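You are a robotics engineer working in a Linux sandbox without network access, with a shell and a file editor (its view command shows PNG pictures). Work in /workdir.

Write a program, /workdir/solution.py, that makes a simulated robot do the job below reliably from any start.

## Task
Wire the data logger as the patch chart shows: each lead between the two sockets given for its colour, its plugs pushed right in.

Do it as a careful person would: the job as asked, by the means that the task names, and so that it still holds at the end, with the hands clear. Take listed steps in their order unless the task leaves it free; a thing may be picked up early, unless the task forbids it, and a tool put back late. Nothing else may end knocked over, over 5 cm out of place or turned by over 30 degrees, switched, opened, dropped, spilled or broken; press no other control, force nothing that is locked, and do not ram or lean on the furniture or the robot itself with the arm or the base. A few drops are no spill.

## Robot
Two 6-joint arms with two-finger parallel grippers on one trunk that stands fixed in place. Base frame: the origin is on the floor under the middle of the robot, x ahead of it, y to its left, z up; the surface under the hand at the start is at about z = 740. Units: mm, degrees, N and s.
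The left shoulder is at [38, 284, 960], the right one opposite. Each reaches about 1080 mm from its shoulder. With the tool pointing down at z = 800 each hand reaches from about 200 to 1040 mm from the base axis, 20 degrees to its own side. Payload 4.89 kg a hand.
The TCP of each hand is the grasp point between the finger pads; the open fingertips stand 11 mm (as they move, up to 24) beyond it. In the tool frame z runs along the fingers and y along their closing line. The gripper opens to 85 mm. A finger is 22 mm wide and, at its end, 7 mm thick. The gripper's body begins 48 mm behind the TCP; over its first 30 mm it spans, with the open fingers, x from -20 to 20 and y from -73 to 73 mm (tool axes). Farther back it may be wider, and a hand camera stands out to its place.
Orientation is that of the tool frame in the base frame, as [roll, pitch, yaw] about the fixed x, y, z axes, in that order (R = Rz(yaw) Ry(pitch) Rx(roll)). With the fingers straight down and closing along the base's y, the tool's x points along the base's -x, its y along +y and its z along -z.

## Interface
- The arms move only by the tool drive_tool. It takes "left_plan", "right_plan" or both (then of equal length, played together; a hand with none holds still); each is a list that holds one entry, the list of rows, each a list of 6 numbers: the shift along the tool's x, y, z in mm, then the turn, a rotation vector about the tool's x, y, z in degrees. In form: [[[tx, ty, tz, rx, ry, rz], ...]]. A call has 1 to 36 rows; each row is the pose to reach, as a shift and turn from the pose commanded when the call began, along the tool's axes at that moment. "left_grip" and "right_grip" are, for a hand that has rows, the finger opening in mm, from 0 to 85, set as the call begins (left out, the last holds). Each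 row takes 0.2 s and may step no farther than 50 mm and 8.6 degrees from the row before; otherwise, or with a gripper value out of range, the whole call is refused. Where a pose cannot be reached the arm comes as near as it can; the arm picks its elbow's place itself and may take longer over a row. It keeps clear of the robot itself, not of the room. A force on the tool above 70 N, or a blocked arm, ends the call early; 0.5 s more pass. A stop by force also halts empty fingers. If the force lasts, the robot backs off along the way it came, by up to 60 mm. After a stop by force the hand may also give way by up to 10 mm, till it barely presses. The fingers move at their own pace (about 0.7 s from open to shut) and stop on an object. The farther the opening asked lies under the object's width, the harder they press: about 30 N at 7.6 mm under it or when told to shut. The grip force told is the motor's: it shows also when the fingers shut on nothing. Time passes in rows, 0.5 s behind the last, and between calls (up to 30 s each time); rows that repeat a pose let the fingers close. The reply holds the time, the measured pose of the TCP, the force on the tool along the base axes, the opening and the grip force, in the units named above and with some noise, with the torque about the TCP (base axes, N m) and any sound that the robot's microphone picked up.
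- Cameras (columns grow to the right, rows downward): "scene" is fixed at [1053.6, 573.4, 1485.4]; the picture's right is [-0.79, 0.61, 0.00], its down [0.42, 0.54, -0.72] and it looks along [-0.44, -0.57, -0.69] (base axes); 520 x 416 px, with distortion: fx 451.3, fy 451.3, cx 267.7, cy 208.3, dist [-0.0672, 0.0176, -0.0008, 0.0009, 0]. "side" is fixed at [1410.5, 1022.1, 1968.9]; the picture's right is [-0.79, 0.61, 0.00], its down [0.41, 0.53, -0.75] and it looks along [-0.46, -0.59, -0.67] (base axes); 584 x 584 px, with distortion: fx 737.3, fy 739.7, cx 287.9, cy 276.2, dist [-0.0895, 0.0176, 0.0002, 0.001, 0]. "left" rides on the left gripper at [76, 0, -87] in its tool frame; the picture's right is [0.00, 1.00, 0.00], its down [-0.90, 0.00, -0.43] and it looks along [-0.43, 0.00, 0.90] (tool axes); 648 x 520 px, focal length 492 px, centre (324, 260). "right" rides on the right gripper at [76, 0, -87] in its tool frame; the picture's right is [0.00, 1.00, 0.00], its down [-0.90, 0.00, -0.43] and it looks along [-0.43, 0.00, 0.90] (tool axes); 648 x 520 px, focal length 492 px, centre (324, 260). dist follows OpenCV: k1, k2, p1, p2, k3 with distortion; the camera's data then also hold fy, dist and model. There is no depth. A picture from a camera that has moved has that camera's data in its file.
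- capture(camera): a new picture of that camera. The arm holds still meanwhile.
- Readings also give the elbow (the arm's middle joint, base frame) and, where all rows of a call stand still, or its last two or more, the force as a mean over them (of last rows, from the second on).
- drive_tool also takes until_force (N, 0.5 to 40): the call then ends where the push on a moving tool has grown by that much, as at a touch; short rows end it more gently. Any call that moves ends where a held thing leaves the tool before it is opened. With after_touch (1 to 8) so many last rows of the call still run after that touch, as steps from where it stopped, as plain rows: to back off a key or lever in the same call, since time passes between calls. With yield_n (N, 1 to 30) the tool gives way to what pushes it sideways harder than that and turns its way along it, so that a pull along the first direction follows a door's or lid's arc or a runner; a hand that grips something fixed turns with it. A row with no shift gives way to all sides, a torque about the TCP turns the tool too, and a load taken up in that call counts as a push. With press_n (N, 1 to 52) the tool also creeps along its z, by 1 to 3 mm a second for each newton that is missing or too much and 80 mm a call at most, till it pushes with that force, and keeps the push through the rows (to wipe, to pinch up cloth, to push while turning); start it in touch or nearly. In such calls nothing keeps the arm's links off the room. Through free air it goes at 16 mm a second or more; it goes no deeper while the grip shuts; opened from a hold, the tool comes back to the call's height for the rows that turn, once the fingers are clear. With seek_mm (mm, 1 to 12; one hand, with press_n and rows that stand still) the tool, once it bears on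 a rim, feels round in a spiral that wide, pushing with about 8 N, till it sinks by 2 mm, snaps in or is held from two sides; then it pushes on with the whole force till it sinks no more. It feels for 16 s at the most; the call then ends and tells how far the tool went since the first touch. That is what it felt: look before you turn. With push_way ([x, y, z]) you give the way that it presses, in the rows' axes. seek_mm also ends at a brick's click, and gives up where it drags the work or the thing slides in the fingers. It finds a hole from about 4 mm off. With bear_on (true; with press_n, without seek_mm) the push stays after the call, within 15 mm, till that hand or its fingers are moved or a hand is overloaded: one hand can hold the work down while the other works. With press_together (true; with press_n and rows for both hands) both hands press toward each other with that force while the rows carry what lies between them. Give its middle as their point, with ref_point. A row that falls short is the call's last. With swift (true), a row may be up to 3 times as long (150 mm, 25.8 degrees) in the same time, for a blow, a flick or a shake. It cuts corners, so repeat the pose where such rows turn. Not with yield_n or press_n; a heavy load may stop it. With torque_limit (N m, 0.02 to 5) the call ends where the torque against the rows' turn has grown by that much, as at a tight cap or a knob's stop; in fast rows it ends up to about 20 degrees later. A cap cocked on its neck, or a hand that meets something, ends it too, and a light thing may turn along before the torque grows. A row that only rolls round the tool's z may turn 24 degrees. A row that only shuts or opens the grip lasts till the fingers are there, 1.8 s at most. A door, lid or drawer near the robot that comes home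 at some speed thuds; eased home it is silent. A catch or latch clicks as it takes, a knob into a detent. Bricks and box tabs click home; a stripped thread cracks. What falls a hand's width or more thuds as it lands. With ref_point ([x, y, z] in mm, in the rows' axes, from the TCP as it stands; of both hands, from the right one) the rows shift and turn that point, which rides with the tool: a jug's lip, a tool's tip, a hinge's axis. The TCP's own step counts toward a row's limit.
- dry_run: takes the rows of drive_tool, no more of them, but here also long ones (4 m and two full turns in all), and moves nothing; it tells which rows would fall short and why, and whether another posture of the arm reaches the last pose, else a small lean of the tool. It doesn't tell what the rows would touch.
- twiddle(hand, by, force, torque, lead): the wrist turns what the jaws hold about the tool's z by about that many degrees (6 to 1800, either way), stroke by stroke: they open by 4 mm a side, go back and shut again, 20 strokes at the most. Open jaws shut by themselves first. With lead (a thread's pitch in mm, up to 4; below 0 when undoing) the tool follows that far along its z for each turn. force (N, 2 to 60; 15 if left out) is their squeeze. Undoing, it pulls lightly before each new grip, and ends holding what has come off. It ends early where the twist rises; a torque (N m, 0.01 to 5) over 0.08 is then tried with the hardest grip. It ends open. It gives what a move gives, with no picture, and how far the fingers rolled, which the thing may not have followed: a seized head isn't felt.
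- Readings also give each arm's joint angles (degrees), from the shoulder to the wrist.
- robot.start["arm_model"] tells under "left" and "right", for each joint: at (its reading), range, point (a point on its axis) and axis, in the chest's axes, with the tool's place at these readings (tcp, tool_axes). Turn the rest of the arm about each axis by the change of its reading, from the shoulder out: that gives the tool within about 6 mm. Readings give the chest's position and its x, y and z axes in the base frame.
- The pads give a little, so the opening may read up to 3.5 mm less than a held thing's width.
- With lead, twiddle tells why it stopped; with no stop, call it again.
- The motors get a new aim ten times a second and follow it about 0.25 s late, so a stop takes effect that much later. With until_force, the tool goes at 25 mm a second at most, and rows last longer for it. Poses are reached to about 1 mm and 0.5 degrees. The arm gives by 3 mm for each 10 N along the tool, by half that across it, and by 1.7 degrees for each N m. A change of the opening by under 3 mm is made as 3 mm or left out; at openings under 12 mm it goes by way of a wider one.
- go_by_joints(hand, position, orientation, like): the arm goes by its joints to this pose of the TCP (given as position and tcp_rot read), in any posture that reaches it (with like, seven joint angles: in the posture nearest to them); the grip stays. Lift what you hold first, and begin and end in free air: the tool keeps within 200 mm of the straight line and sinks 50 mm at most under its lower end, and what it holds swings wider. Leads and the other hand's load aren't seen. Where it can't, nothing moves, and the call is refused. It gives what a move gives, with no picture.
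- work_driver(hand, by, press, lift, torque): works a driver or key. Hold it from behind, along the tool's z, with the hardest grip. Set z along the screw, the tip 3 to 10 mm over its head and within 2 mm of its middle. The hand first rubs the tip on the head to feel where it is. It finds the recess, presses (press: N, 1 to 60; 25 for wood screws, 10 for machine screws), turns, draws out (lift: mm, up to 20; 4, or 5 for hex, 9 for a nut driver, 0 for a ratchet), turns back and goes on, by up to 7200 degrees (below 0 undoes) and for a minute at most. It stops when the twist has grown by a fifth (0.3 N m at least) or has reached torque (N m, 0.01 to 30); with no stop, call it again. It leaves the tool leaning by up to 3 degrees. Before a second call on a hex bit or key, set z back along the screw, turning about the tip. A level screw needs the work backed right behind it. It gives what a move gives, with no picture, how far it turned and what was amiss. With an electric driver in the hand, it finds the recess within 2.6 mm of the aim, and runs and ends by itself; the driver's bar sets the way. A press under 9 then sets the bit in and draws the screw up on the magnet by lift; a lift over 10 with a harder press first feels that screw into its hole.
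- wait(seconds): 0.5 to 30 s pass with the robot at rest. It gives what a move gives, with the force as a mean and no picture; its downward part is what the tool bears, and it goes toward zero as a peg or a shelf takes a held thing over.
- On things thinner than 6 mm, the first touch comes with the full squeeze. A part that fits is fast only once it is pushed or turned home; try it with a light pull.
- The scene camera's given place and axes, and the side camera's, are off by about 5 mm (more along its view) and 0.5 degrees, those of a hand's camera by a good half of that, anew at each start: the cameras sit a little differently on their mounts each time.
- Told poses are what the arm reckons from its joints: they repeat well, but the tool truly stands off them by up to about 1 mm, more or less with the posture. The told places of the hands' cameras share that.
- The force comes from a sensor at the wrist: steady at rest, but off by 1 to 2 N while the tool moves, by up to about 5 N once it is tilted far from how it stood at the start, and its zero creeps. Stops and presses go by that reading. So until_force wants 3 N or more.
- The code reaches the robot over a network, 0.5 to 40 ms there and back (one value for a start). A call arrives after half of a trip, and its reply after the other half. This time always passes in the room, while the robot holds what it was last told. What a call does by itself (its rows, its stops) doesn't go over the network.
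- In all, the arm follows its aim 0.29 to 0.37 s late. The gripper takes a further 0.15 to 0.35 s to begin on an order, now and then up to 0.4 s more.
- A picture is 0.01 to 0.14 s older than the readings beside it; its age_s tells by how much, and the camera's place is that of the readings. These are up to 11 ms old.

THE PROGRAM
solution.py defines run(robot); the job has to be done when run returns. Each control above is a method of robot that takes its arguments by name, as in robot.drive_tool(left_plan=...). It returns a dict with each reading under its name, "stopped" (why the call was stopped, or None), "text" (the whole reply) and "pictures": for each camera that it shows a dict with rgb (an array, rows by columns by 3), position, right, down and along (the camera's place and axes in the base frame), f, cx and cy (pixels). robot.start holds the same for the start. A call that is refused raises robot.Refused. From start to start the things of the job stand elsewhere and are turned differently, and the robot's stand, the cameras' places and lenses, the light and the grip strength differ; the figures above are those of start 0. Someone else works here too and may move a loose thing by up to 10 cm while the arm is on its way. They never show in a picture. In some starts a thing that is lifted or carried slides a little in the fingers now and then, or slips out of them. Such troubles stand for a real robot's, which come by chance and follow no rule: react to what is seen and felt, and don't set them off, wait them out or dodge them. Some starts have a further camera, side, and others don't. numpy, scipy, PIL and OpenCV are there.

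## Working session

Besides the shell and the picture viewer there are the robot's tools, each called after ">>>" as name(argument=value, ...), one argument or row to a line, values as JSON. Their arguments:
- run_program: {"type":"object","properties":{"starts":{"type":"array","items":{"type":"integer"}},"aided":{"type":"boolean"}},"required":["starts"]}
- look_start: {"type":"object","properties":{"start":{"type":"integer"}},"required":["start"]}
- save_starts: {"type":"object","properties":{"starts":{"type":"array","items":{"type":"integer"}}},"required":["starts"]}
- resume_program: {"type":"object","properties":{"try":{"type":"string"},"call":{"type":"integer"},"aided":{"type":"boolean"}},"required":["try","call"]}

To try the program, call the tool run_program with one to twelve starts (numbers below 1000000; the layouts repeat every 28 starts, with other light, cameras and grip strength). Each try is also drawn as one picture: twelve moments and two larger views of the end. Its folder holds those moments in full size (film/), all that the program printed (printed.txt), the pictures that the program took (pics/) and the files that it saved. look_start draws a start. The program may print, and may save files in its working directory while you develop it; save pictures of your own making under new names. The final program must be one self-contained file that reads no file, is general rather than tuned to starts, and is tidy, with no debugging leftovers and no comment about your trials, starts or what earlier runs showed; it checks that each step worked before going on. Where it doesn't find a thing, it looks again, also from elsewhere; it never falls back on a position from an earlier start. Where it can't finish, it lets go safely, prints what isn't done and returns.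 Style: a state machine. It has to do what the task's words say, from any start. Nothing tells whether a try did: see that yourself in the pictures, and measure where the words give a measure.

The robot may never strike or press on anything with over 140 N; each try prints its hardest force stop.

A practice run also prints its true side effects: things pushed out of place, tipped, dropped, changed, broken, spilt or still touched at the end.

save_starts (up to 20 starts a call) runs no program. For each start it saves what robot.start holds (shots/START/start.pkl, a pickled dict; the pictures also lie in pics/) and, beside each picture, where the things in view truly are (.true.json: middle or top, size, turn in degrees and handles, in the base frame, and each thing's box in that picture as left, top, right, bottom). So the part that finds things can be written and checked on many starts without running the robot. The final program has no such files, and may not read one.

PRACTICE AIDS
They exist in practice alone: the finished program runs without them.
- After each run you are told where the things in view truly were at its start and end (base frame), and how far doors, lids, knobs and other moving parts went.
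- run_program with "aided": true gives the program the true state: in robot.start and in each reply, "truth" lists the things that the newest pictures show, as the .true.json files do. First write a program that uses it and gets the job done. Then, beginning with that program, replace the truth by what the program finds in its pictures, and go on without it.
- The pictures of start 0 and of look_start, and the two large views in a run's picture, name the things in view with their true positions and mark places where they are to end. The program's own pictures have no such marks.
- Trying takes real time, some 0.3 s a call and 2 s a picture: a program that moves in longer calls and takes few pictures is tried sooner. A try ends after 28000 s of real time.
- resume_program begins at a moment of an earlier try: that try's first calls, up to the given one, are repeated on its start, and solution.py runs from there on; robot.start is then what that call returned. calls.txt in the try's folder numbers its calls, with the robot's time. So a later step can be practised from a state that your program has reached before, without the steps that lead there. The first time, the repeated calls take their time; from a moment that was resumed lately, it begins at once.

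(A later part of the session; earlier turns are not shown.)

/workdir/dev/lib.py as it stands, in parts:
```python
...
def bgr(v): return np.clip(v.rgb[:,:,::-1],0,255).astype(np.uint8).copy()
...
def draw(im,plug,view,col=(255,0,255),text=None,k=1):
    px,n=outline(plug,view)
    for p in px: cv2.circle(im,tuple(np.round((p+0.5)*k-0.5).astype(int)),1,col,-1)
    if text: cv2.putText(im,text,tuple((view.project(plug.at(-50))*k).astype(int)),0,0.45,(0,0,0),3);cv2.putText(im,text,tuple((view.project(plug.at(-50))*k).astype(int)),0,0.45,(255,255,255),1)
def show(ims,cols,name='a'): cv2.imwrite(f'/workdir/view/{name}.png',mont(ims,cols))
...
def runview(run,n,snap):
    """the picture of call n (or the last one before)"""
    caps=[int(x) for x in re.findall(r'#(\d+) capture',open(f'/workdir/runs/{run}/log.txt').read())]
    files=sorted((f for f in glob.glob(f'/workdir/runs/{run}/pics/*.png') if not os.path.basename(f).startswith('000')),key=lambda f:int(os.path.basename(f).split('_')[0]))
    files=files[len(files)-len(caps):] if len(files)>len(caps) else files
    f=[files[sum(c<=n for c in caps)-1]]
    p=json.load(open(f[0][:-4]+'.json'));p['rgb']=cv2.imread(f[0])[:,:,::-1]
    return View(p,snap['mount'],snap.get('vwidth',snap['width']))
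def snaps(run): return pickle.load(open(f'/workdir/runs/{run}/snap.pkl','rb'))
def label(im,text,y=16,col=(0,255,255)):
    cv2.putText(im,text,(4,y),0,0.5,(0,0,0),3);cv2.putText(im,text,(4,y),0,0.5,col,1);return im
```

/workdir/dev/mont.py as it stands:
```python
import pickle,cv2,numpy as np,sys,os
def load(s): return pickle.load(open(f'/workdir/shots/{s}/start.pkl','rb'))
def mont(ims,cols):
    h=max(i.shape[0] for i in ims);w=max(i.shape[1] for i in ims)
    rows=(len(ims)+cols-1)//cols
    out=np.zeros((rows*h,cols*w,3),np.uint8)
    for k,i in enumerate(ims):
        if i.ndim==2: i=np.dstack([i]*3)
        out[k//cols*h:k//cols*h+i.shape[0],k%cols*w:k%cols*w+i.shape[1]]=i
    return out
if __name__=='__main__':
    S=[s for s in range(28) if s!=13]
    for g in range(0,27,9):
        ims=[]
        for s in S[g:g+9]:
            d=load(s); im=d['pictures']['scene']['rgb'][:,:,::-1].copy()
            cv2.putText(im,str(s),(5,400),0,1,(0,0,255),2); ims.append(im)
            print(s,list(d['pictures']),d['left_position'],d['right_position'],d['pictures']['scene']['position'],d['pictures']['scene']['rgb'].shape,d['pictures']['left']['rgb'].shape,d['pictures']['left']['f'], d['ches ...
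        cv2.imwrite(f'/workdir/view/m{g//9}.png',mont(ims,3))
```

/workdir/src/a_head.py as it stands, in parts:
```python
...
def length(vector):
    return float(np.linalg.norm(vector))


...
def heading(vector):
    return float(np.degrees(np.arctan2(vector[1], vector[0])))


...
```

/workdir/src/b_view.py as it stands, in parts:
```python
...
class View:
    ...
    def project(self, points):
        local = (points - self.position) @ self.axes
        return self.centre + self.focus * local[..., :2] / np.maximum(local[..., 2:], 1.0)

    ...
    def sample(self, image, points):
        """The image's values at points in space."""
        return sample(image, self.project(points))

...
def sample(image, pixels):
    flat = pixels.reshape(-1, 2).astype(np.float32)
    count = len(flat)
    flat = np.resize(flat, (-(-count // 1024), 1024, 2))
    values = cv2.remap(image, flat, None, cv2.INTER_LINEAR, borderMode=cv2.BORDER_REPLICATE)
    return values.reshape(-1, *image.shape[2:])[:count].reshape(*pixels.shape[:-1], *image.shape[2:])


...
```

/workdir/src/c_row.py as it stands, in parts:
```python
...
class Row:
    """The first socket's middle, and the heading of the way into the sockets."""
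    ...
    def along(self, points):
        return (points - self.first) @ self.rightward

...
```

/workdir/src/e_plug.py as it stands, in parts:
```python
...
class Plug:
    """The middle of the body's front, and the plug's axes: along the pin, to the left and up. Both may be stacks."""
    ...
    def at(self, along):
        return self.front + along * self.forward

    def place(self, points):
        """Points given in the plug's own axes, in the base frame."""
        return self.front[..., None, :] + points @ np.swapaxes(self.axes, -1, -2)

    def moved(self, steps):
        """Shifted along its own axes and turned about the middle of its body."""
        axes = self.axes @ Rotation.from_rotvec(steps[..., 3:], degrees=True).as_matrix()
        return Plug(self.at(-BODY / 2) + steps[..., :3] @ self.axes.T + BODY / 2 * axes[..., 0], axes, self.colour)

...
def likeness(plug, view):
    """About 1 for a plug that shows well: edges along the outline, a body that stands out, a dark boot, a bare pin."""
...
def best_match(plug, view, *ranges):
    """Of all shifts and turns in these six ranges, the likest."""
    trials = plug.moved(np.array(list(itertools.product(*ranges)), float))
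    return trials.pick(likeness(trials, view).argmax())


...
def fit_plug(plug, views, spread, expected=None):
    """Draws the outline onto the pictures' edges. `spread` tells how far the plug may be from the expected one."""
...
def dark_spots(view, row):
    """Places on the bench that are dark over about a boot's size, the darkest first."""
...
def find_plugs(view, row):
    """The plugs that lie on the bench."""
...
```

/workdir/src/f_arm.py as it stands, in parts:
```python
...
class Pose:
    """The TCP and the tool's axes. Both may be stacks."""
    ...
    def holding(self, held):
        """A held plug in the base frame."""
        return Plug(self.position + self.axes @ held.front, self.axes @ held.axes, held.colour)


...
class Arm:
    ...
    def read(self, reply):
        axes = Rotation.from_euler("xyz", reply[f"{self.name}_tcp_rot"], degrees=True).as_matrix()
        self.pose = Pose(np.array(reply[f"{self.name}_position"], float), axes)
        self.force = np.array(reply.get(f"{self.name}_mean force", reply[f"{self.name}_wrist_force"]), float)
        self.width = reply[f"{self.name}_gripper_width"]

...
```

```bash
cd /workdir && tail -n 42 runs/010_start2/log.txt | cut -c1-250; grep -h "held\|rowshift" runs/010_start2/log.txt | cut -c1-200; cat dev/att.py
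```

```text
   #390 t747.8 l rows4 {'left_grip': 14.0} [373.0, 105.9, 768.0] f [-0.49, 0.17, -0.85] w 14.1 0.1
   #391 t751.2 l rows10 {'until_force': 10} [372.8, 110.1, 832.7] f [-0.4, -0.1, -1.6] w 14.1 0.1
   #392 t753.3 l rows7 {'left_grip': 85.0} [370.5, 197.5, 894.5] f [0.41, -0.1, -1.21] w 85.1 0.1
   #393 capture
   loose orange(605,213,0) orange(532,190,10) purple(516,212,-1) purple(374,210,32) grey(630,125,36) grey(672,99,32)
[choose] t=753.3
=== socket 9 grey seat
[study] t=753.3
   #394 t756.4 l rows7 {'left_grip': 85.0} [338.1, 96.6, 867.2] f [-0.22, -0.12, -0.76] w 85.1 0.1
   #395 capture
   left Grasp(along=-21, pitch=30, yaw=0, roll=0, lift=1.3) direct True crossings [] grey(646,150,-149) rest grey(646,150,-149) 
[approach] t=756.4
   #396 t763.3 l rows19 {'left_grip': 21.0} [355.4, 27.6, 856.7] f [-2.6, 1.0, 1.3] w 20.9 0.0
   #397 t764.5 l rows3 {'left_grip': 21.0} [356.7, 24.2, 831.6] f [-2.0, 0.7, 1.4] w 20.9 0.1
   #398 capture
   [333.2  62.4 748.1] 
[grip] t=764.5
   #399 t765.8 l rows2  [351.6, 30.3, 807.6] f [-2.1, 0.7, 1.5] w 20.9 0.1
   #400 t768.4 l rows10 {'until_force': 6} [346.5, 39.0, 768.8] f [-1.9, 0.6, 1.2] w 20.9 0.0
   #401 t770.4 l rows4 {'left_grip': 0.0} [346.5, 39.0, 768.9] f [-1.82, 0.44, 1.34] w 14.1 41.6
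   #402 capture
   held [13.4 -0.6 31.5] [50.   3.3 27.7]  rowshift [0. 0. 0.]
[lift] t=770.4
   #403 t771.7 l rows2 {'until_force': 14.0} [346.5, 39.2, 769.8] f [-1.6, 0.6, 1.0] w 14.1 42.0
   #404 t773.7 l rows5 {'until_force': 14.0} [346.8, 38.8, 800.9] f [-2.6, 0.7, 0.2] w 14.1 41.5
[carry] t=773.7
   #405 t778.6 l rows11 {'until_force': 14.0} [346.0, -2.9, 891.6] f [-1.7, 0.6, 0.6] w 14.1 41.2
   #406 t786.7 l rows21 {'until_force': 14.0} [522.9, 2.6, 849.5] f [-1.0, 0.1, -0.2] w 14.1 42.1
   #407 t789.3 l rows6 {'until_force': 14.0} [565.7, 3.1, 839.6] f [-0.1, -0.8, -1.7] w 14.1 41.6
   #408 t791.1 l rows4 {'until_force': 14.0} [565.1, 3.6, 816.5] f [0.5, -0.6, -1.2] w 14.1 41.6
[aim] t=791.1
   #409 capture
   held [13.8 -1.4 32.1] [50.  1. 28.]  rowshift [ 0.1  0.1 -0.2]
[enter] t=791.1
   #410 t793.7 l rows9 {'until_force': 10} [564.8, -27.3, 794.6] f [0.5, 0.2, -1.4] w 14.1 42.1
   #411 t794.8 l rows2  [566.3, -27.4, 794.4] f [0.2, -0.7, -1.4] w 14.1 41.4
   #412 t795.8 l rows2  [565.6, -27.6, 794.4] f [0.2, -0.2, -1.5] w 14.1 41.5
   #413 t797.9 l rows8 {'until_force': 9} [568.2, -39.8, 796.2] f [2.2, 2.8, -0.4] w 14.1 41.8 stopped in row 8 (left hand): TOUCH
   gap 20.7
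[push] t=797.9
   #414 t800.5 l rows12 {'until_force': 35.2} [570.0, -48.8, 797.5] f [0.7, 9.1, 1.5] w 14.1 41.8 stopped in row 10 (left hand): TOUCH
   #415 t801.5 l rows2  [569.1, -48.8, 796.8] f [1.26, 8.9, 1.4] w 14.1 41.6
   held [ 8.7 -0.8 33.9] [43.3  0.1 37.5] ERR [0.6 1.6 0.5] yaw 0.3 tilt est -0.9 true 0 at [963.0, -19.0, 747.0] rowshift None
   held [13.7 -1.2 31.9] [48.8 -0.5 30. ] ERR [0.7 1.5 0.8] yaw -0.0 tilt est -1.8 true 0 at [890.0, -34.0, 747.0] rowshift None
   held [ 4.4 -0.7 27.5] [48.6  1.4 30.4] ERR [-0.2  1.3  0.7] yaw -1.8 tilt est -2.0 true 0 at [849.0, 98.0, 747.0] rowshift None
   held [12.7 -1.2 32. ] [49.   0.  29.8] ERR [0.1 1.7 0.6] yaw -0.1 tilt est -1.3 true 0 at [779.0, 18.0, 747.0] rowshift None
   held [12.  -1.1 31.3] [48.6 -0.2 30.4] ERR [0.  0.9 0.7] yaw 0.2 tilt est -1.9 true 0 at [731.0, 59.0, 747.0] rowshift None
   held [12.2 -0.9 32.6] [49.1  0.4 29.5] ERR [0.3 1.2 0.4] yaw -0.7 tilt est -1.1 true 0 at [668.0, 16.0, 747.0] rowshift None
   held [12.5 -1.7 32.4] [49.1 -0.4 29.6] ERR [-0.2  1.4  1.2] yaw 0.7 tilt est 0.2 true -1 at [978.0, -18.0, 794.0] rowshift [-0.2 -1.3  0.5]
   held [13.5 -0.9 32.1] [49.   0.6 29.6] ERR [-0.6  0.5  0.2] yaw -0.3 tilt est -1.0 true 0 at [713.0, 19.0, 747.0] rowshift [0. 0. 0.]
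   held [13.6 -1.1 32.1] [49.   0.3 29.7] ERR [0.1 1.1 0.6] yaw 0.5 tilt est 0.1 true -1 at [734.0, -18.0, 795.0] rowshift [ 0.3 -0.2 -0.2]
   held [50.  -0.4 26.3] [56.7  0.3  8.3] ERR [0.6 1.8 1.3] yaw 0.8 tilt est -0.0 true 0 at [929.0, 126.0, 747.0] rowshift [ 0.2 -0.6 -0.2]
   held [13.3 -0.5 31.9] [48.8  0.4 30. ] ERR [0.4 1.7 0.9] yaw 0.5 tilt est -1.8 true 0 at [905.0, 123.0, 747.0] rowshift [ 0.2 -0.6 -0.2]
   held [13.2 -1.4 31.8] [48.8 -0.1 30. ] ERR [-0.1  1.8  1. ] yaw 0.3 tilt est -0.1 true -2 at [936.0, -17.0, 795.0] rowshift [-0.  -0.9  0.3]
   held [19.1 -1.3 28.2] [50.8 -0.3 26.5] ERR [-0.5  1.2 -0.9] yaw 0.2 tilt est -7.7 true 9 at [801.0, 39.0, 749.0] rowshift [0. 0. 0.]
   held [19.4 -0.9 28.1] [49.6  0.1 28.7] ERR [0.7 1.1 0.7] yaw 0.1 tilt est -2.3 true 1 at [776.0, -17.0, 795.0] rowshift [ 0.3 -0.4 -0. ]
   held [13.4 -1.1 32.6] [49.  -0.3 29.8] ERR [0.2 1.4 0.4] yaw 0.1 tilt est -1.1 true 0 at [958.0, 118.0, 747.0] rowshift [ 0.4 -0.4 -0.2]
   held [12.7 -1.6 33.6] [47.8  0.1 31.6] ERR [ 0.1  2.2 -1.3] yaw -0.1 tilt est -2.1 true -1 at [650.0, -18.0, 796.0] rowshift [ 0.5 -0.3 -0.2]
   #238 t459.5 l rows2 {'press_n': 14, 'seek_mm': 6} [651.3, -50.4, 793.8] f [0.39, 5.34, -1.26] w 14.1 41.6 the left tool went since the first touch: [1.0, -20.9, 0.1] stopped in row 2 (left hand): i
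   held [10.6 -0.6 35.5] [48.8  0.6 30. ] ERR [0.3 1.5 0.6] yaw -0.6 tilt est -1.4 true 1 at [897.0, 74.0, 747.0] rowshift [ 0.2 -0.2 -0. ]
   held [ 9.6 -1.2 36.3] [47.5 -0.1 32. ] ERR [-0.   1.2 -0.4] yaw -0.1 tilt est -2.4 true -1 at [895.0, -17.0, 795.0] rowshift [ 0.3 -0.9  0.2]
   #266 t511.2 l rows2 {'press_n': 14, 'seek_mm': 6} [893.2, -54.4, 798.0] f [0.19, 6.29, -0.59] w 14.1 41.9 the left tool went since the first touch: [-0.3, -24.3, -0.4] stopped in row 2 (left hand):
   held [10.9 -1.1 35.9] [48.9 -0.1 29.9] ERR [-0.1  1.9  0.6] yaw -0.3 tilt est -1.7 true 0 at [725.0, 128.0, 747.0] rowshift [0. 0. 0.]
   held [10.8 -1.1 36.1] [49.  -0.1 29.7] ERR [0.  1.2 0.8] yaw 0.2 tilt est 0.1 true -2 at [692.0, -18.0, 794.0] rowshift [ 0.2 -0.3 -0.1]
   held [12.6 -1.2 32. ] [49.1  0.1 29.6] ERR [0.1 1.5 0.5] yaw -0.6 tilt est -1.1 true 0 at [756.0, 87.0, 747.0] rowshift [0. 0. 0.]
   held [12.4 -1.1 32.2] [49.1  0.1 29.6] ERR [0.4 1.1 0.5] yaw 0.1 tilt est 0.1 true -1 at [852.0, -17.0, 795.0] rowshift [ 0.2 -0.5  0.2]
   held [12.8 -1.4 31.8] [49.2 -0.3 29.4] ERR [0.5 1.3 0.4] yaw 0.6 tilt est -1.0 true 0 at [582.0, -22.0, 747.0] rowshift [0. 0. 0.]
   held [12.6 -1.3 31.5] [49.  -0.1 29.7] ERR [0.5 0.7 0.5] yaw 0.1 tilt est -1.2 true 0 at [532.0, -10.0, 747.0] rowshift [0. 0. 0.]
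   held [-20.4   0.6  17.4] [56.7  0.1  8.1]  rowshift [0. 0. 0.]
   held [-20.    0.5  17. ] [56.8  0.4  7.9]  rowshift [0. 0. 0.]
   held [13.4 -0.6 31.5] [50.   3.3 27.7]  rowshift [0. 0. 0.]
   held [13.8 -1.4 32.1] [50.  1. 28.]  rowshift [ 0.1  0.1 -0.2]
# python dev/att.py RUN state sockets [skip] [max]
exec(open('/workdir/dev/lib.py').read())
run,states,socks=sys.argv[1],sys.argv[2].split(','),sys.argv[3]
skip=int(sys.argv[4]) if len(sys.argv)>4 else 0;mx=int(sys.argv[5]) if len(sys.argv)>5 else 9
ims=[]
for s in snaps(run):
    if s['state'] in states and (socks=='all' or str(s['socket']) in socks.split(',')):
        v=runview(run,s['n'],s);im=bgr(v)
        if s['plug']: draw(im,Plug(*s['plug']),v)
        ims.append(label(im,f"#{s['n']} {s['state']} socket {s['socket']}"))
print(len(ims));show(ims[skip:skip+mx],3)
```

```bash
cd /workdir && cat src/e_plug.py
```

```text
# ---------------------------------------------------------------- plugs in pictures

@dataclass
class Plug:
    """The middle of the body's front, and the plug's axes: along the pin, to the left and up. Both may be stacks."""
    front: np.ndarray
    axes: np.ndarray
    colour: str = None

    @property
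    def forward(self):
        return self.axes[..., 0]

    def at(self, along):
        return self.front + along * self.forward

    def place(self, points):
        """Points given in the plug's own axes, in the base frame."""
        return self.front[..., None, :] + points @ np.swapaxes(self.axes, -1, -2)

    def moved(self, steps):
        """Shifted along its own axes and turned about the middle of its body."""
        axes = self.axes @ Rotation.from_rotvec(steps[..., 3:], degrees=True).as_matrix()
        return Plug(self.at(-BODY / 2) + steps[..., :3] @ self.axes.T + BODY / 2 * axes[..., 0], axes, self.colour)

    def pick(self, index):
        return Plug(self.front[index], self.axes[index], self.colour)

    def over(self, points, margin):
        """Whether points lie in the plug or under it."""
        along, left, up = np.moveaxis((points - self.front) @ self.axes, -1, 0)
        half = margin + np.where((along < margin) & (along > -BODY - margin), BODY_HALF, PIN_RADIUS + 0.5)
        return (along < PIN + margin) & (along > -BOOT_END - margin) & (np.abs(left) < half) & (up < half)


def grazing(eye, circles, side):
    """In a cross-section made of circles (x, y, radius): where the eye's ray grazes one side, and the normal there."""
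    circles = np.array(circles, float)
    normals = side * unit((circles[:, :2] - eye[..., None, :])[..., ::-1] * [-1, 1])
    points = circles[:, :2] + circles[:, 2:] * normals
    outermost = ((points - circles[:, :2].mean(axis=0)) * normals).sum(axis=-1).argmax(axis=-1)[..., None, None]
    return (np.take_along_axis(values, outermost, axis=-2)[..., 0, :] for values in (points, normals))


def outline(plug, view):
    """Pixels on the plug's silhouette, and the outward normals there: body, then boot, then pin."""
    eye = np.einsum("...i,...ij->...j", view.position - plug.front, plug.axes)
    core, points, normals, tangents = BODY_HALF - BODY_ROUND, [], [], []

    def add(axis, places, point, normal):
        for place in places:
            points.append(np.insert(point, axis, place, axis=-1))
            normals.append(np.insert(normal, axis, 0.0, axis=-1))
            tangents.append(np.eye(3)[axis])

    section = [(y, z, BODY_ROUND) for y in (core, -core) for z in (core, -core)]
    profile = [(-BODY_ROUND, core, BODY_ROUND), (BODY_ROUND - BODY, core, BODY_ROUND),
               (0, PIN_RADIUS - 0.3, 0), (-BODY, BOOT_RADII[0] - 0.3, 0)]
    for side in (1, -1):
        add(0, np.linspace(-4, 4 - BODY, 6), *grazing(eye[..., 1:], section, side))
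    for side in (1, -1):
        add(1, (-2.4, -0.8, 0.8, 2.4), *grazing(eye[..., ::2], profile, side))
    across = unit(eye[..., :0:-1] * [-1, 1])
    for side, share in itertools.product((1, -1), (0.35, 0.6, 0.85)):
        add(0, [-BODY - share * (BOOT_END - BODY)], side * across * np.interp(share, (0, 1), BOOT_RADII), side * across)
    ahead = np.broadcast_to([1.0, 0.0], across.shape)
    add(1, (-0.7, 0.7), ahead * -BOOT_END + [0, CORD_RADIUS], -ahead)
    for side in (1, -1):
        add(0, np.linspace(11, PIN - 3, 5), side * across * PIN_RADIUS, side * across)
    add(1, (-0.6, 0.6), ahead * PIN + np.sign(PIN - eye[..., :1]) * [0, PIN_RADIUS - 1], ahead)

    points, normals = np.stack(points, axis=-2), np.stack(normals, axis=-2)
    pixels = view.project(plug.place(points))
    across = unit((view.project(plug.place(points + tangents)) - pixels)[..., ::-1] * [-1, 1])
    outward = ((view.project(plug.place(points + normals)) - pixels) * across).sum(axis=-1, keepdims=True)
    return pixels, across * np.sign(outward)


BODY_SIDES, BODY_EDGE, BOOT_EDGE, PIN_EDGE = slice(0, 12), slice(0, 20), slice(20, 28), slice(28, 40)
LIKE_ENOUGH = 0.62


def likeness(plug, view):
    """About 1 for a plug that shows well: edges along the outline, a body that stands out, a dark boot, a bare pin."""
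    pixels, normals = outline(plug, view)
    doubled = np.stack([normals[..., 0] ** 2 - normals[..., 1] ** 2, 2 * normals.prod(axis=-1)], axis=-1)
    glaring = sample(view.glare, pixels)
    edges = ((sample(view.edges, pixels) * doubled).sum(axis=-1) + 0.3 * glaring).mean(axis=-1)

    step = 1.3 * normals * view.focus / np.linalg.norm(plug.front - view.position, axis=-1)[..., None, None]
    inside, outside = (pixels - step)[..., BODY_EDGE, :], (pixels + step)[..., BODY_EDGE, :]
    coloured = sample(view.vivid, inside) - 0.5 * sample(view.vivid, outside) + 0.3 * glaring[..., BODY_EDGE]
    body = plug.place(np.array([(x, y, 5.5) for x in (-4, -11, -19, -26) for y in (-4.0, 0, 4.0)]))
    top = np.median(view.sample(view.light, body), axis=-1)
    lighter = np.clip((top[..., None] - sample(view.light, outside) - 0.03) / 0.12, -1, 1).mean(axis=-1)
    grey = np.maximum(lighter, 0.6 * view.sample(view.glare, body).mean(axis=-1))
    grey -= 1.5 * view.sample(view.vivid, body).mean(axis=-1)

    boot = plug.place(np.array([(-34, 0, 3), (-36, 0, 2.5), (-38, 0, 2.5)]))
    contrast = top - np.median(view.sample(view.light, boot), axis=-1)
    dark = np.clip(contrast / 0.45, 0, 1) * np.clip(1.5 - view.sample(view.vivid, boot).min(axis=-1), 0, 1)
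    painted = view.sample(view.vivid, plug.place(np.array([(x, 0, 1.5) for x in (9, 14, 19, 24)]))).mean(axis=-1)
    return edges + 0.4 * np.maximum(coloured.mean(axis=-1), 0.8 * grey) + 0.2 * dark - 0.15 * painted - 0.1


def best_match(plug, view, *ranges):
    """Of all shifts and turns in these six ranges, the likest."""
    trials = plug.moved(np.array(list(itertools.product(*ranges)), float))
    return trials.pick(likeness(trials, view).argmax())


def colour_of(plug, view):
    """Judged where the body and the cord are neither shining nor too bright for the camera."""
    pixels, normals = outline(plug, view)
    scale = view.focus / length(plug.front - view.position)
    rim = pixels[BODY_EDGE, None] - normals[BODY_EDGE, None] * (scale * np.array([[0.3], [1.0], [1.8], [2.6]]))
    shown = sample(view.glare, rim).min(axis=1) < 0.5
    if np.sum(sample(view.vivid, rim).max(axis=1) > 0.5) <= 0.45 * shown.sum():
        return "grey"
    cord = view.project(plug.place(np.array([(x, y, 1.0) for x in (-42, -44, -46) for y in (-1, 0, 1)])))
    pixels = np.concatenate([rim.reshape(-1, 2), cord])
    hue, saturation, _ = cv2.cvtColor(sample(view.balanced, pixels)[None], cv2.COLOR_RGB2HSV)[0].T
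    weights = saturation ** 2 * np.where(sample(view.rgb, pixels).max(axis=1) < 246, 1.0, 0.05)
    return max(HUES, key=lambda name: (weights * np.exp(-0.5 * (wrap(hue - HUES[name]) / 12) ** 2)).sum())


def edge_offsets(view, colour, pixels, normals, reach):
    """How far out along each normal the plug's edge lies, and how far that can be trusted."""
    offsets = np.arange(-2 * reach, 2 * reach + 0.25, 0.5)
    profiles = sample(view.balanced, pixels[:, None] + normals[:, None] * offsets[:, None])
    profiles /= profiles.max(axis=(1, 2), keepdims=True) + 30
    if colour != "grey":
        profiles[BODY_SIDES] /= profiles[BODY_SIDES].max(axis=2, keepdims=True) + 0.15
    tint = np.full(3, 1 / 3) if colour == "grey" else np.cos(np.radians(HUES[colour] - np.array([0, 120, 240])))
    levels = profiles.mean(axis=2)
    levels[BODY_EDGE] = -np.maximum.accumulate((profiles[BODY_EDGE] @ tint)[:, ::-1], axis=1)[:, ::-1]
    slopes = levels[:, 2:] - levels[:, :-2]
    slopes[PIN_EDGE] = np.abs(slopes[PIN_EDGE])
    peaks = (slopes[:, 1:-1] >= slopes[:, :-2]) & (slopes[:, 1:-1] > np.maximum(slopes[:, 2:], 0))
    rating = peaks * slopes[:, 1:-1] * np.exp(-0.5 * (offsets[2:-2] / (0.7 * reach)) ** 2)
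    lines, best = np.arange(len(pixels)), rating.argmax(axis=1)
    shift = peak_shift(slopes[lines, best], slopes[lines, best + 1], slopes[lines, best + 2])
    trust = rating[lines, best] / (rating[lines, best] + 0.03)
    trust[PIN_EDGE.start:-2] *= 0.3
    trust[BOOT_EDGE.start:BOOT_EDGE.stop - 2] *= 0.6
    return offsets[best + 2] + 0.5 * shift, trust


def fit_plug(plug, views, spread, expected=None):
    """Draws the outline onto the pictures' edges. `spread` tells how far the plug may be from the expected one."""
    expected, spread = expected or plug, np.asarray(spread, float)
    for reach in (2.5, 2.0, 1.5, 1.2, 1.0):
        off = np.concatenate([(plug.at(-BODY / 2) - expected.at(-BODY / 2)) @ plug.axes,
                              Rotation.from_matrix(expected.axes.T @ plug.axes).as_rotvec(degrees=True)])
        slopes, gaps = [np.diag(1 / spread)], [-off / spread]
        for view in views:
            pixels, normals = outline(plug, view)
            scale = view.focus / length(plug.front - view.position)
            offsets, trust = edge_offsets(view, plug.colour, pixels, normals, max(2.0, reach * scale))
            trust = trust / np.hypot(0.5, offsets / reach ** 2)
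            change = ((outline(plug.moved(0.1 * np.eye(6)), view)[0] - pixels) * normals).sum(axis=-1).T / 0.1
            slopes.append(change * trust[:, None])
            gaps.append(offsets * trust)
        plug = plug.moved(np.linalg.lstsq(np.concatenate(slopes), np.concatenate(gaps), rcond=None)[0])
    return plug


def dark_spots(view, row):
    """Places on the bench that are dark over about a boot's size, the darkest first."""
    along, out = np.arange(-200.0, SOCKET_STEPS[-1] + 200), np.arange(-BOX_DEPTH, 340.0)
    points = grid(row.point(0, 0, BODY_HALF), row.rightward, -row.inward, along, out)
    light = view.sample(view.light, points)
    dip = cv2.GaussianBlur(light, (0, 0), 5.0) - cv2.GaussianBlur(light, (0, 0), 2.0)
    closed = cv2.morphologyEx(light, cv2.MORPH_CLOSE, np.ones((15, 15), np.uint8)) - light
    spots = (dip == cv2.dilate(dip, np.ones((5, 5), np.uint8))) & (dip > 0.04) & (closed > 0.15)
    spots = points[spots][np.argsort(-dip[spots])]
    return spots[view.shows(spots, 4) & ~view.hides(spots) & ~row.hides(spots, view.position)][:150]


def in_sight(plug, view, row):
    """Whether the body and the boot show in the picture, with the pin outside the boxes."""
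    points = plug.place(np.array([(8.0, 0, 0), (-BODY / 2, 0, 0), (3 - BOOT_END, 0, 0)]))
    free = view.shows(points, 20) & ~view.hides(points) & ~row.hides(points, view.position)
    return free.all(axis=-1) & ~row.in_box(plug.at(PIN), -4.0)


def find_plugs(view, row):
    """The plugs that lie on the bench."""
    boots = dark_spots(view, row)
    if not len(boots):
        return []
    axes = level_axes(direction(np.arange(0, 360, 8)))
    trials = Plug(boots[:, None] + (BODY + 4.5) * axes[..., 0], np.broadcast_to(axes, (len(boots), *axes.shape)))
    rating, found = likeness(trials, view) * in_sight(trials, view, row), []
    for boot in np.argsort(-rating.max(axis=1))[:40]:
        plug = trials.pick((boot, rating[boot].argmax()))
        plug = best_match(plug, view, (-4, -2, 0, 2, 4), (-3, -1.5, 0, 1.5, 3), [0], [0], [0], (-8, -4, 0, 4, 8))
        plug = fit_plug(replace(plug, colour=colour_of(plug, view)), [view], (3, 3, 0.3, 0.1, 0.5, 8))
        found.append((likeness(plug, view) * in_sight(plug, view, row), plug))
    plugs = []
    for rating, plug in sorted(found, key=lambda pair: -pair[0]):
        middle = plug.at(-BODY / 2)
        if rating > LIKE_ENOUGH and all(length(middle - other.at(-BODY / 2)) > 13 for other in plugs):
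            plugs.append(replace(plug, colour=colour_of(plug, view)))
    return plugs
```

```bash
cd /workdir && cat > dev/pic.py <<'E'
# python dev/pic.py RUN n1,n2 [scale] [crop x0,y0,x1,y1]: pictures of calls, with the held plug / plug drawn
exec(open('/workdir/dev/lib.py').read())
run=sys.argv[1];S=snaps(run);k=float(sys.argv[3]) if len(sys.argv)>3 else 1
crop=[int(x) for x in sys.argv[4].split(',')] if len(sys.argv)>4 else None
ims=[]
for n in map(int,sys.argv[2].split(',')):
    s=next((s for s in S if s['n']>=n),S[-1]);v=runview(run,n,s);im=cv2.resize(bgr(v),None,fx=k,fy=k,interpolation=cv2.INTER_CUBIC)
    if s['state'] in('aim','grip') and s['held']: draw(im,Pose(*s['pose']).holding(Plug(*s['held'])),v,k=k)
    elif s['state']=='approach': draw(im,Plug(*s['pick']),v,k=k)
    elif s['plug']: draw(im,Plug(*s['plug']),v,k=k)
    if s['state']=='aim':
        row=Row(s['row_here'],s['row'][1])
        for p in v.project(row.sockets): cv2.drawMarker(im,tuple(np.round((p+.5)*k-.5).astype(int)),(0,255,0),0,8,1)
    if crop: im=im[int(crop[1]*k):int(crop[3]*k),int(crop[0]*k):int(crop[2]*k)].copy()
    ims.append(label(im,f"#{n} {s['state']} socket {s['socket']}"))
show(ims,min(len(ims),3 if len(ims)!=4 else 2))
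E
python dev/pic.py 010_start2 402,409,234,261 2 170,130,480,430
```

```text
(no output)
```

View /workdir/view/a.png

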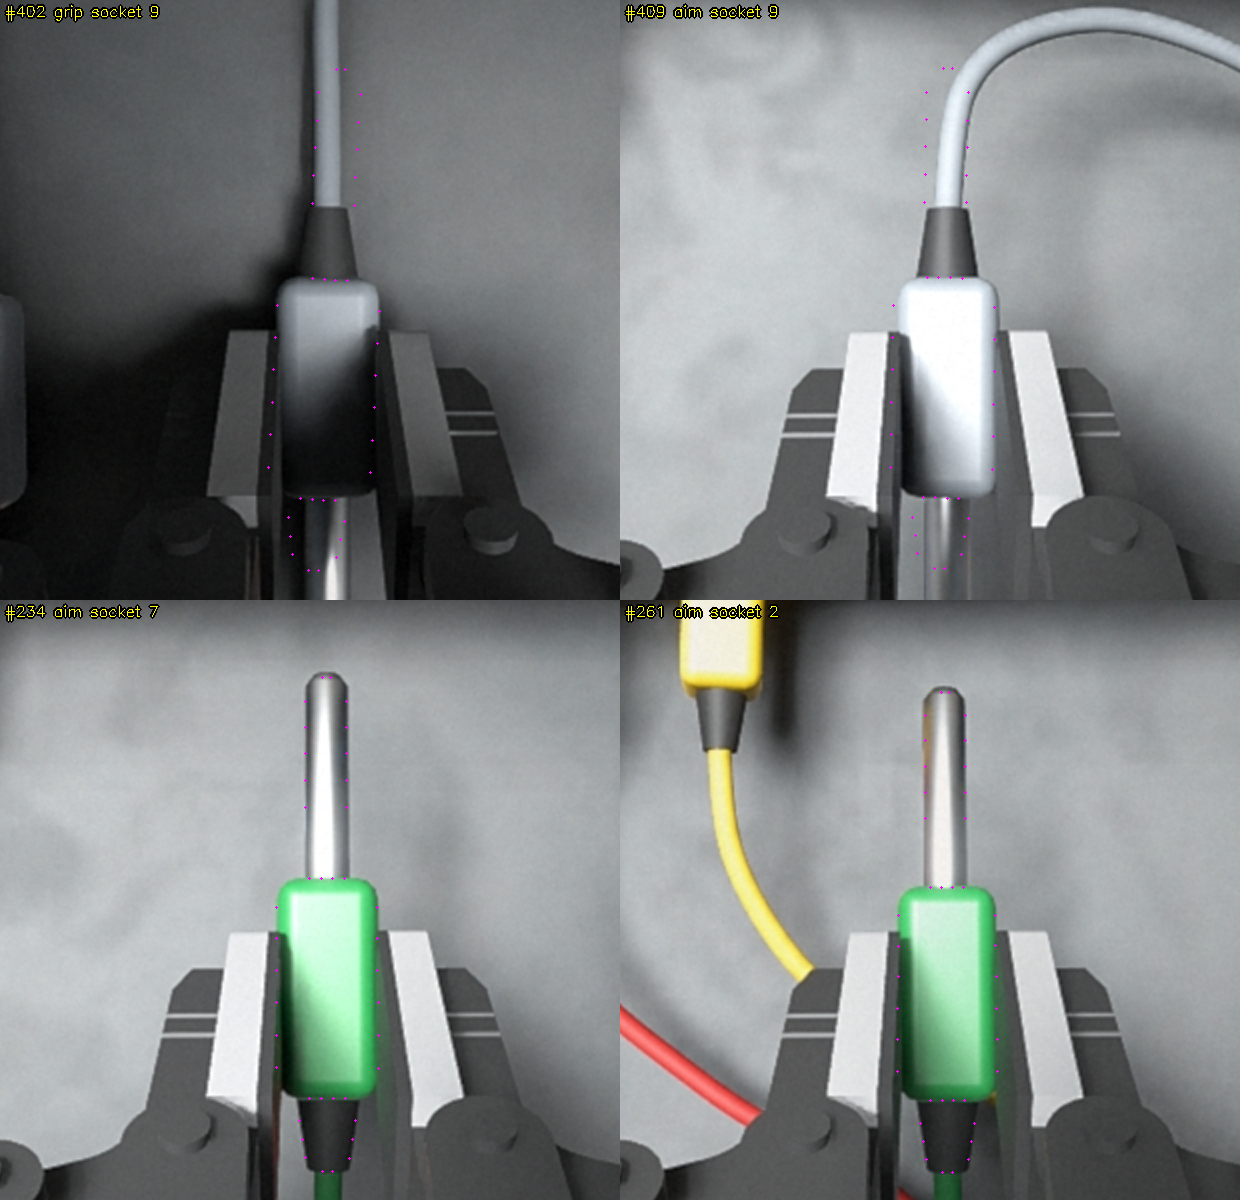

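```bash
cd /workdir && python dev/pic.py 010_start2 393,395,398 1
```

```text
(no output)
```

View /workdir/view/a.png

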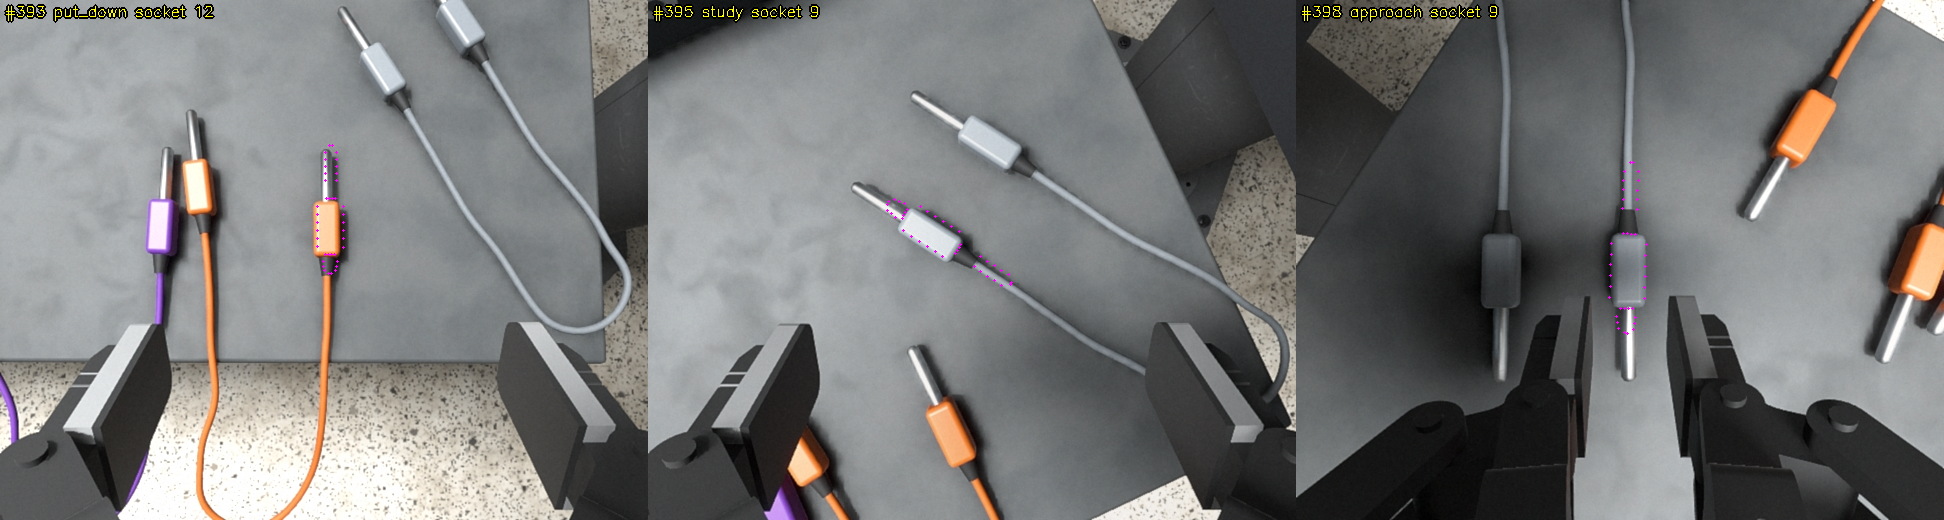

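```bash
cd /workdir && cat > dev/t_flip.py <<'E'
from lib import *
run=sys.argv[1];n=int(sys.argv[2]);S=snaps(run);s=next(s for s in S if s['n']>=n);v=runview(run,n,s);row=Row(*s['row'])
boots=dark_spots(v,row);print(len(boots))
P=find_plugs(v,row)
for p in P:
    f=p.moved(np.array([0,0,0,0,0,180.]))
    f=fit_plug(best_match(f,v,(-4,-2,0,2,4),(-1.5,0,1.5),[0],[0],[0],(-4,0,4)),[v],(3,3,.3,.1,.5,8))
    print(p.colour,p.front,round(heading(p.forward)),likeness(p,v),likeness(f,v),[ (i,round(length(b-f.at(-35)),1)) for i,b in enumerate(boots) if length(b-f.at(-35))<8])
E
cd dev; python t_flip.py 010_start2 395; python t_flip.py 010_start2 393;  python t_flip.py 010_start2 398
```

```text
43
orange [374.89 123.86 748.24] -87 1.0444388492157 0.6755767493834464 [(8, 4.9)]
grey [304.21   7.78 748.26] -62 0.9305714887365563 0.8515966510466358 []
grey [333.39  60.94 748.25] 122 0.8911657075503533 1.0168675119458213 [(4, 6.6)]
71
orange [373.9  123.92 748.23] -89 1.1724196662134745 0.7318313507049835 [(15, 4.9)]
purple [462.93 123.13 748.22] -91 1.0939726648522345 0.6265343088400188 [(5, 5.9)]
orange [447.32 101.7  748.26] -80 1.0316870238122202 0.7993715764359105 [(10, 6.3)]
grey [348.63  35.82 748.23] -53 0.7878193742577858 0.6981936675791863 []
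36
orange [372.58 124.08 748.22] -88 1.0439991030371678 0.7326341358184062 [(9, 6.1), (27, 6.3)]
grey [348.62  37.03 748.25] -58 1.0319068745743596 0.5909334855522886 [(19, 4.2), (32, 7.0)]
```

```bash
cd /workdir && cat > dev/t_flip2.py <<'E'
from lib import *
def step(plug,view):
    def top(xs,z): return view.sample(view.light,plug.place(np.array([(x,y,z) for x in xs for y in (-1.5,-0.5,0.5,1.5)]))).reshape(len(xs),4).max(axis=1).mean()
    return top((-43,-45),1.0)-top((-34,-37),2.5)
out=[]
for run in sys.argv[1:]:
  S=snaps(run)
  for s in S:
    if s['state'] not in('study','put_down','search') or not s['row']: continue
    if not any(l[2]=='grey' and abs(Row(*s['row']).along(l[0])-Row(*s['row']).along(s['pose'][0]))<220 for l in s['loose']): continue
    v=runview(run,s['n'],s);v.opening=85;row=Row(*s['row'])
    for p in find_plugs(v,row):
        f=p.moved(np.array([0,0,0,0,0,180.]))
        f=fit_plug(best_match(f,v,(-4,-2,0,2,4),(-1.5,0,1.5),[0],[0],[0],(-4,0,4)),[v],(3,3,.3,.1,.5,8))
        c=np.round(v.project(p.at(-15))).astype(int);im=bgr(v);draw(im,p,v);im=cv2.copyMakeBorder(im,90,90,90,90,0)[c[1]:c[1]+180,c[0]:c[0]+180].copy()
        out.append((p.colour,likeness(p,v),likeness(f,v),step(p,v),step(f,v),im,run,s['n']))
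pickle.dump(out,open('/workdir/dev/flip.pkl','wb'))
G=sorted((o for o in out if o[0]=='grey'),key=lambda o:o[1]-o[2])
print(len(out),len(G))
ims=[label(label(o[5],f"{o[1]:.2f} {o[2]:.2f}"),f"{o[3]:.2f} {o[4]:.2f}",34) for o in G[:48]]
show(ims,8)
C=[o for o in out if o[0]!='grey'];print(np.percentile([o[1]-o[2] for o in C],[0,2,10,50]),np.percentile([o[3]-o[4] for o in C],[0,2,10,50]))
E
cd dev; time python t_flip2.py 010_start0 010_start1 010_start2 010_start7
```

```text
257 61
[-0.5   0.13  0.29  0.43] [-0.73  0.41  0.55  0.68]
real	1m9.995s
user	1m8.920s
sys	0m0.578s
```

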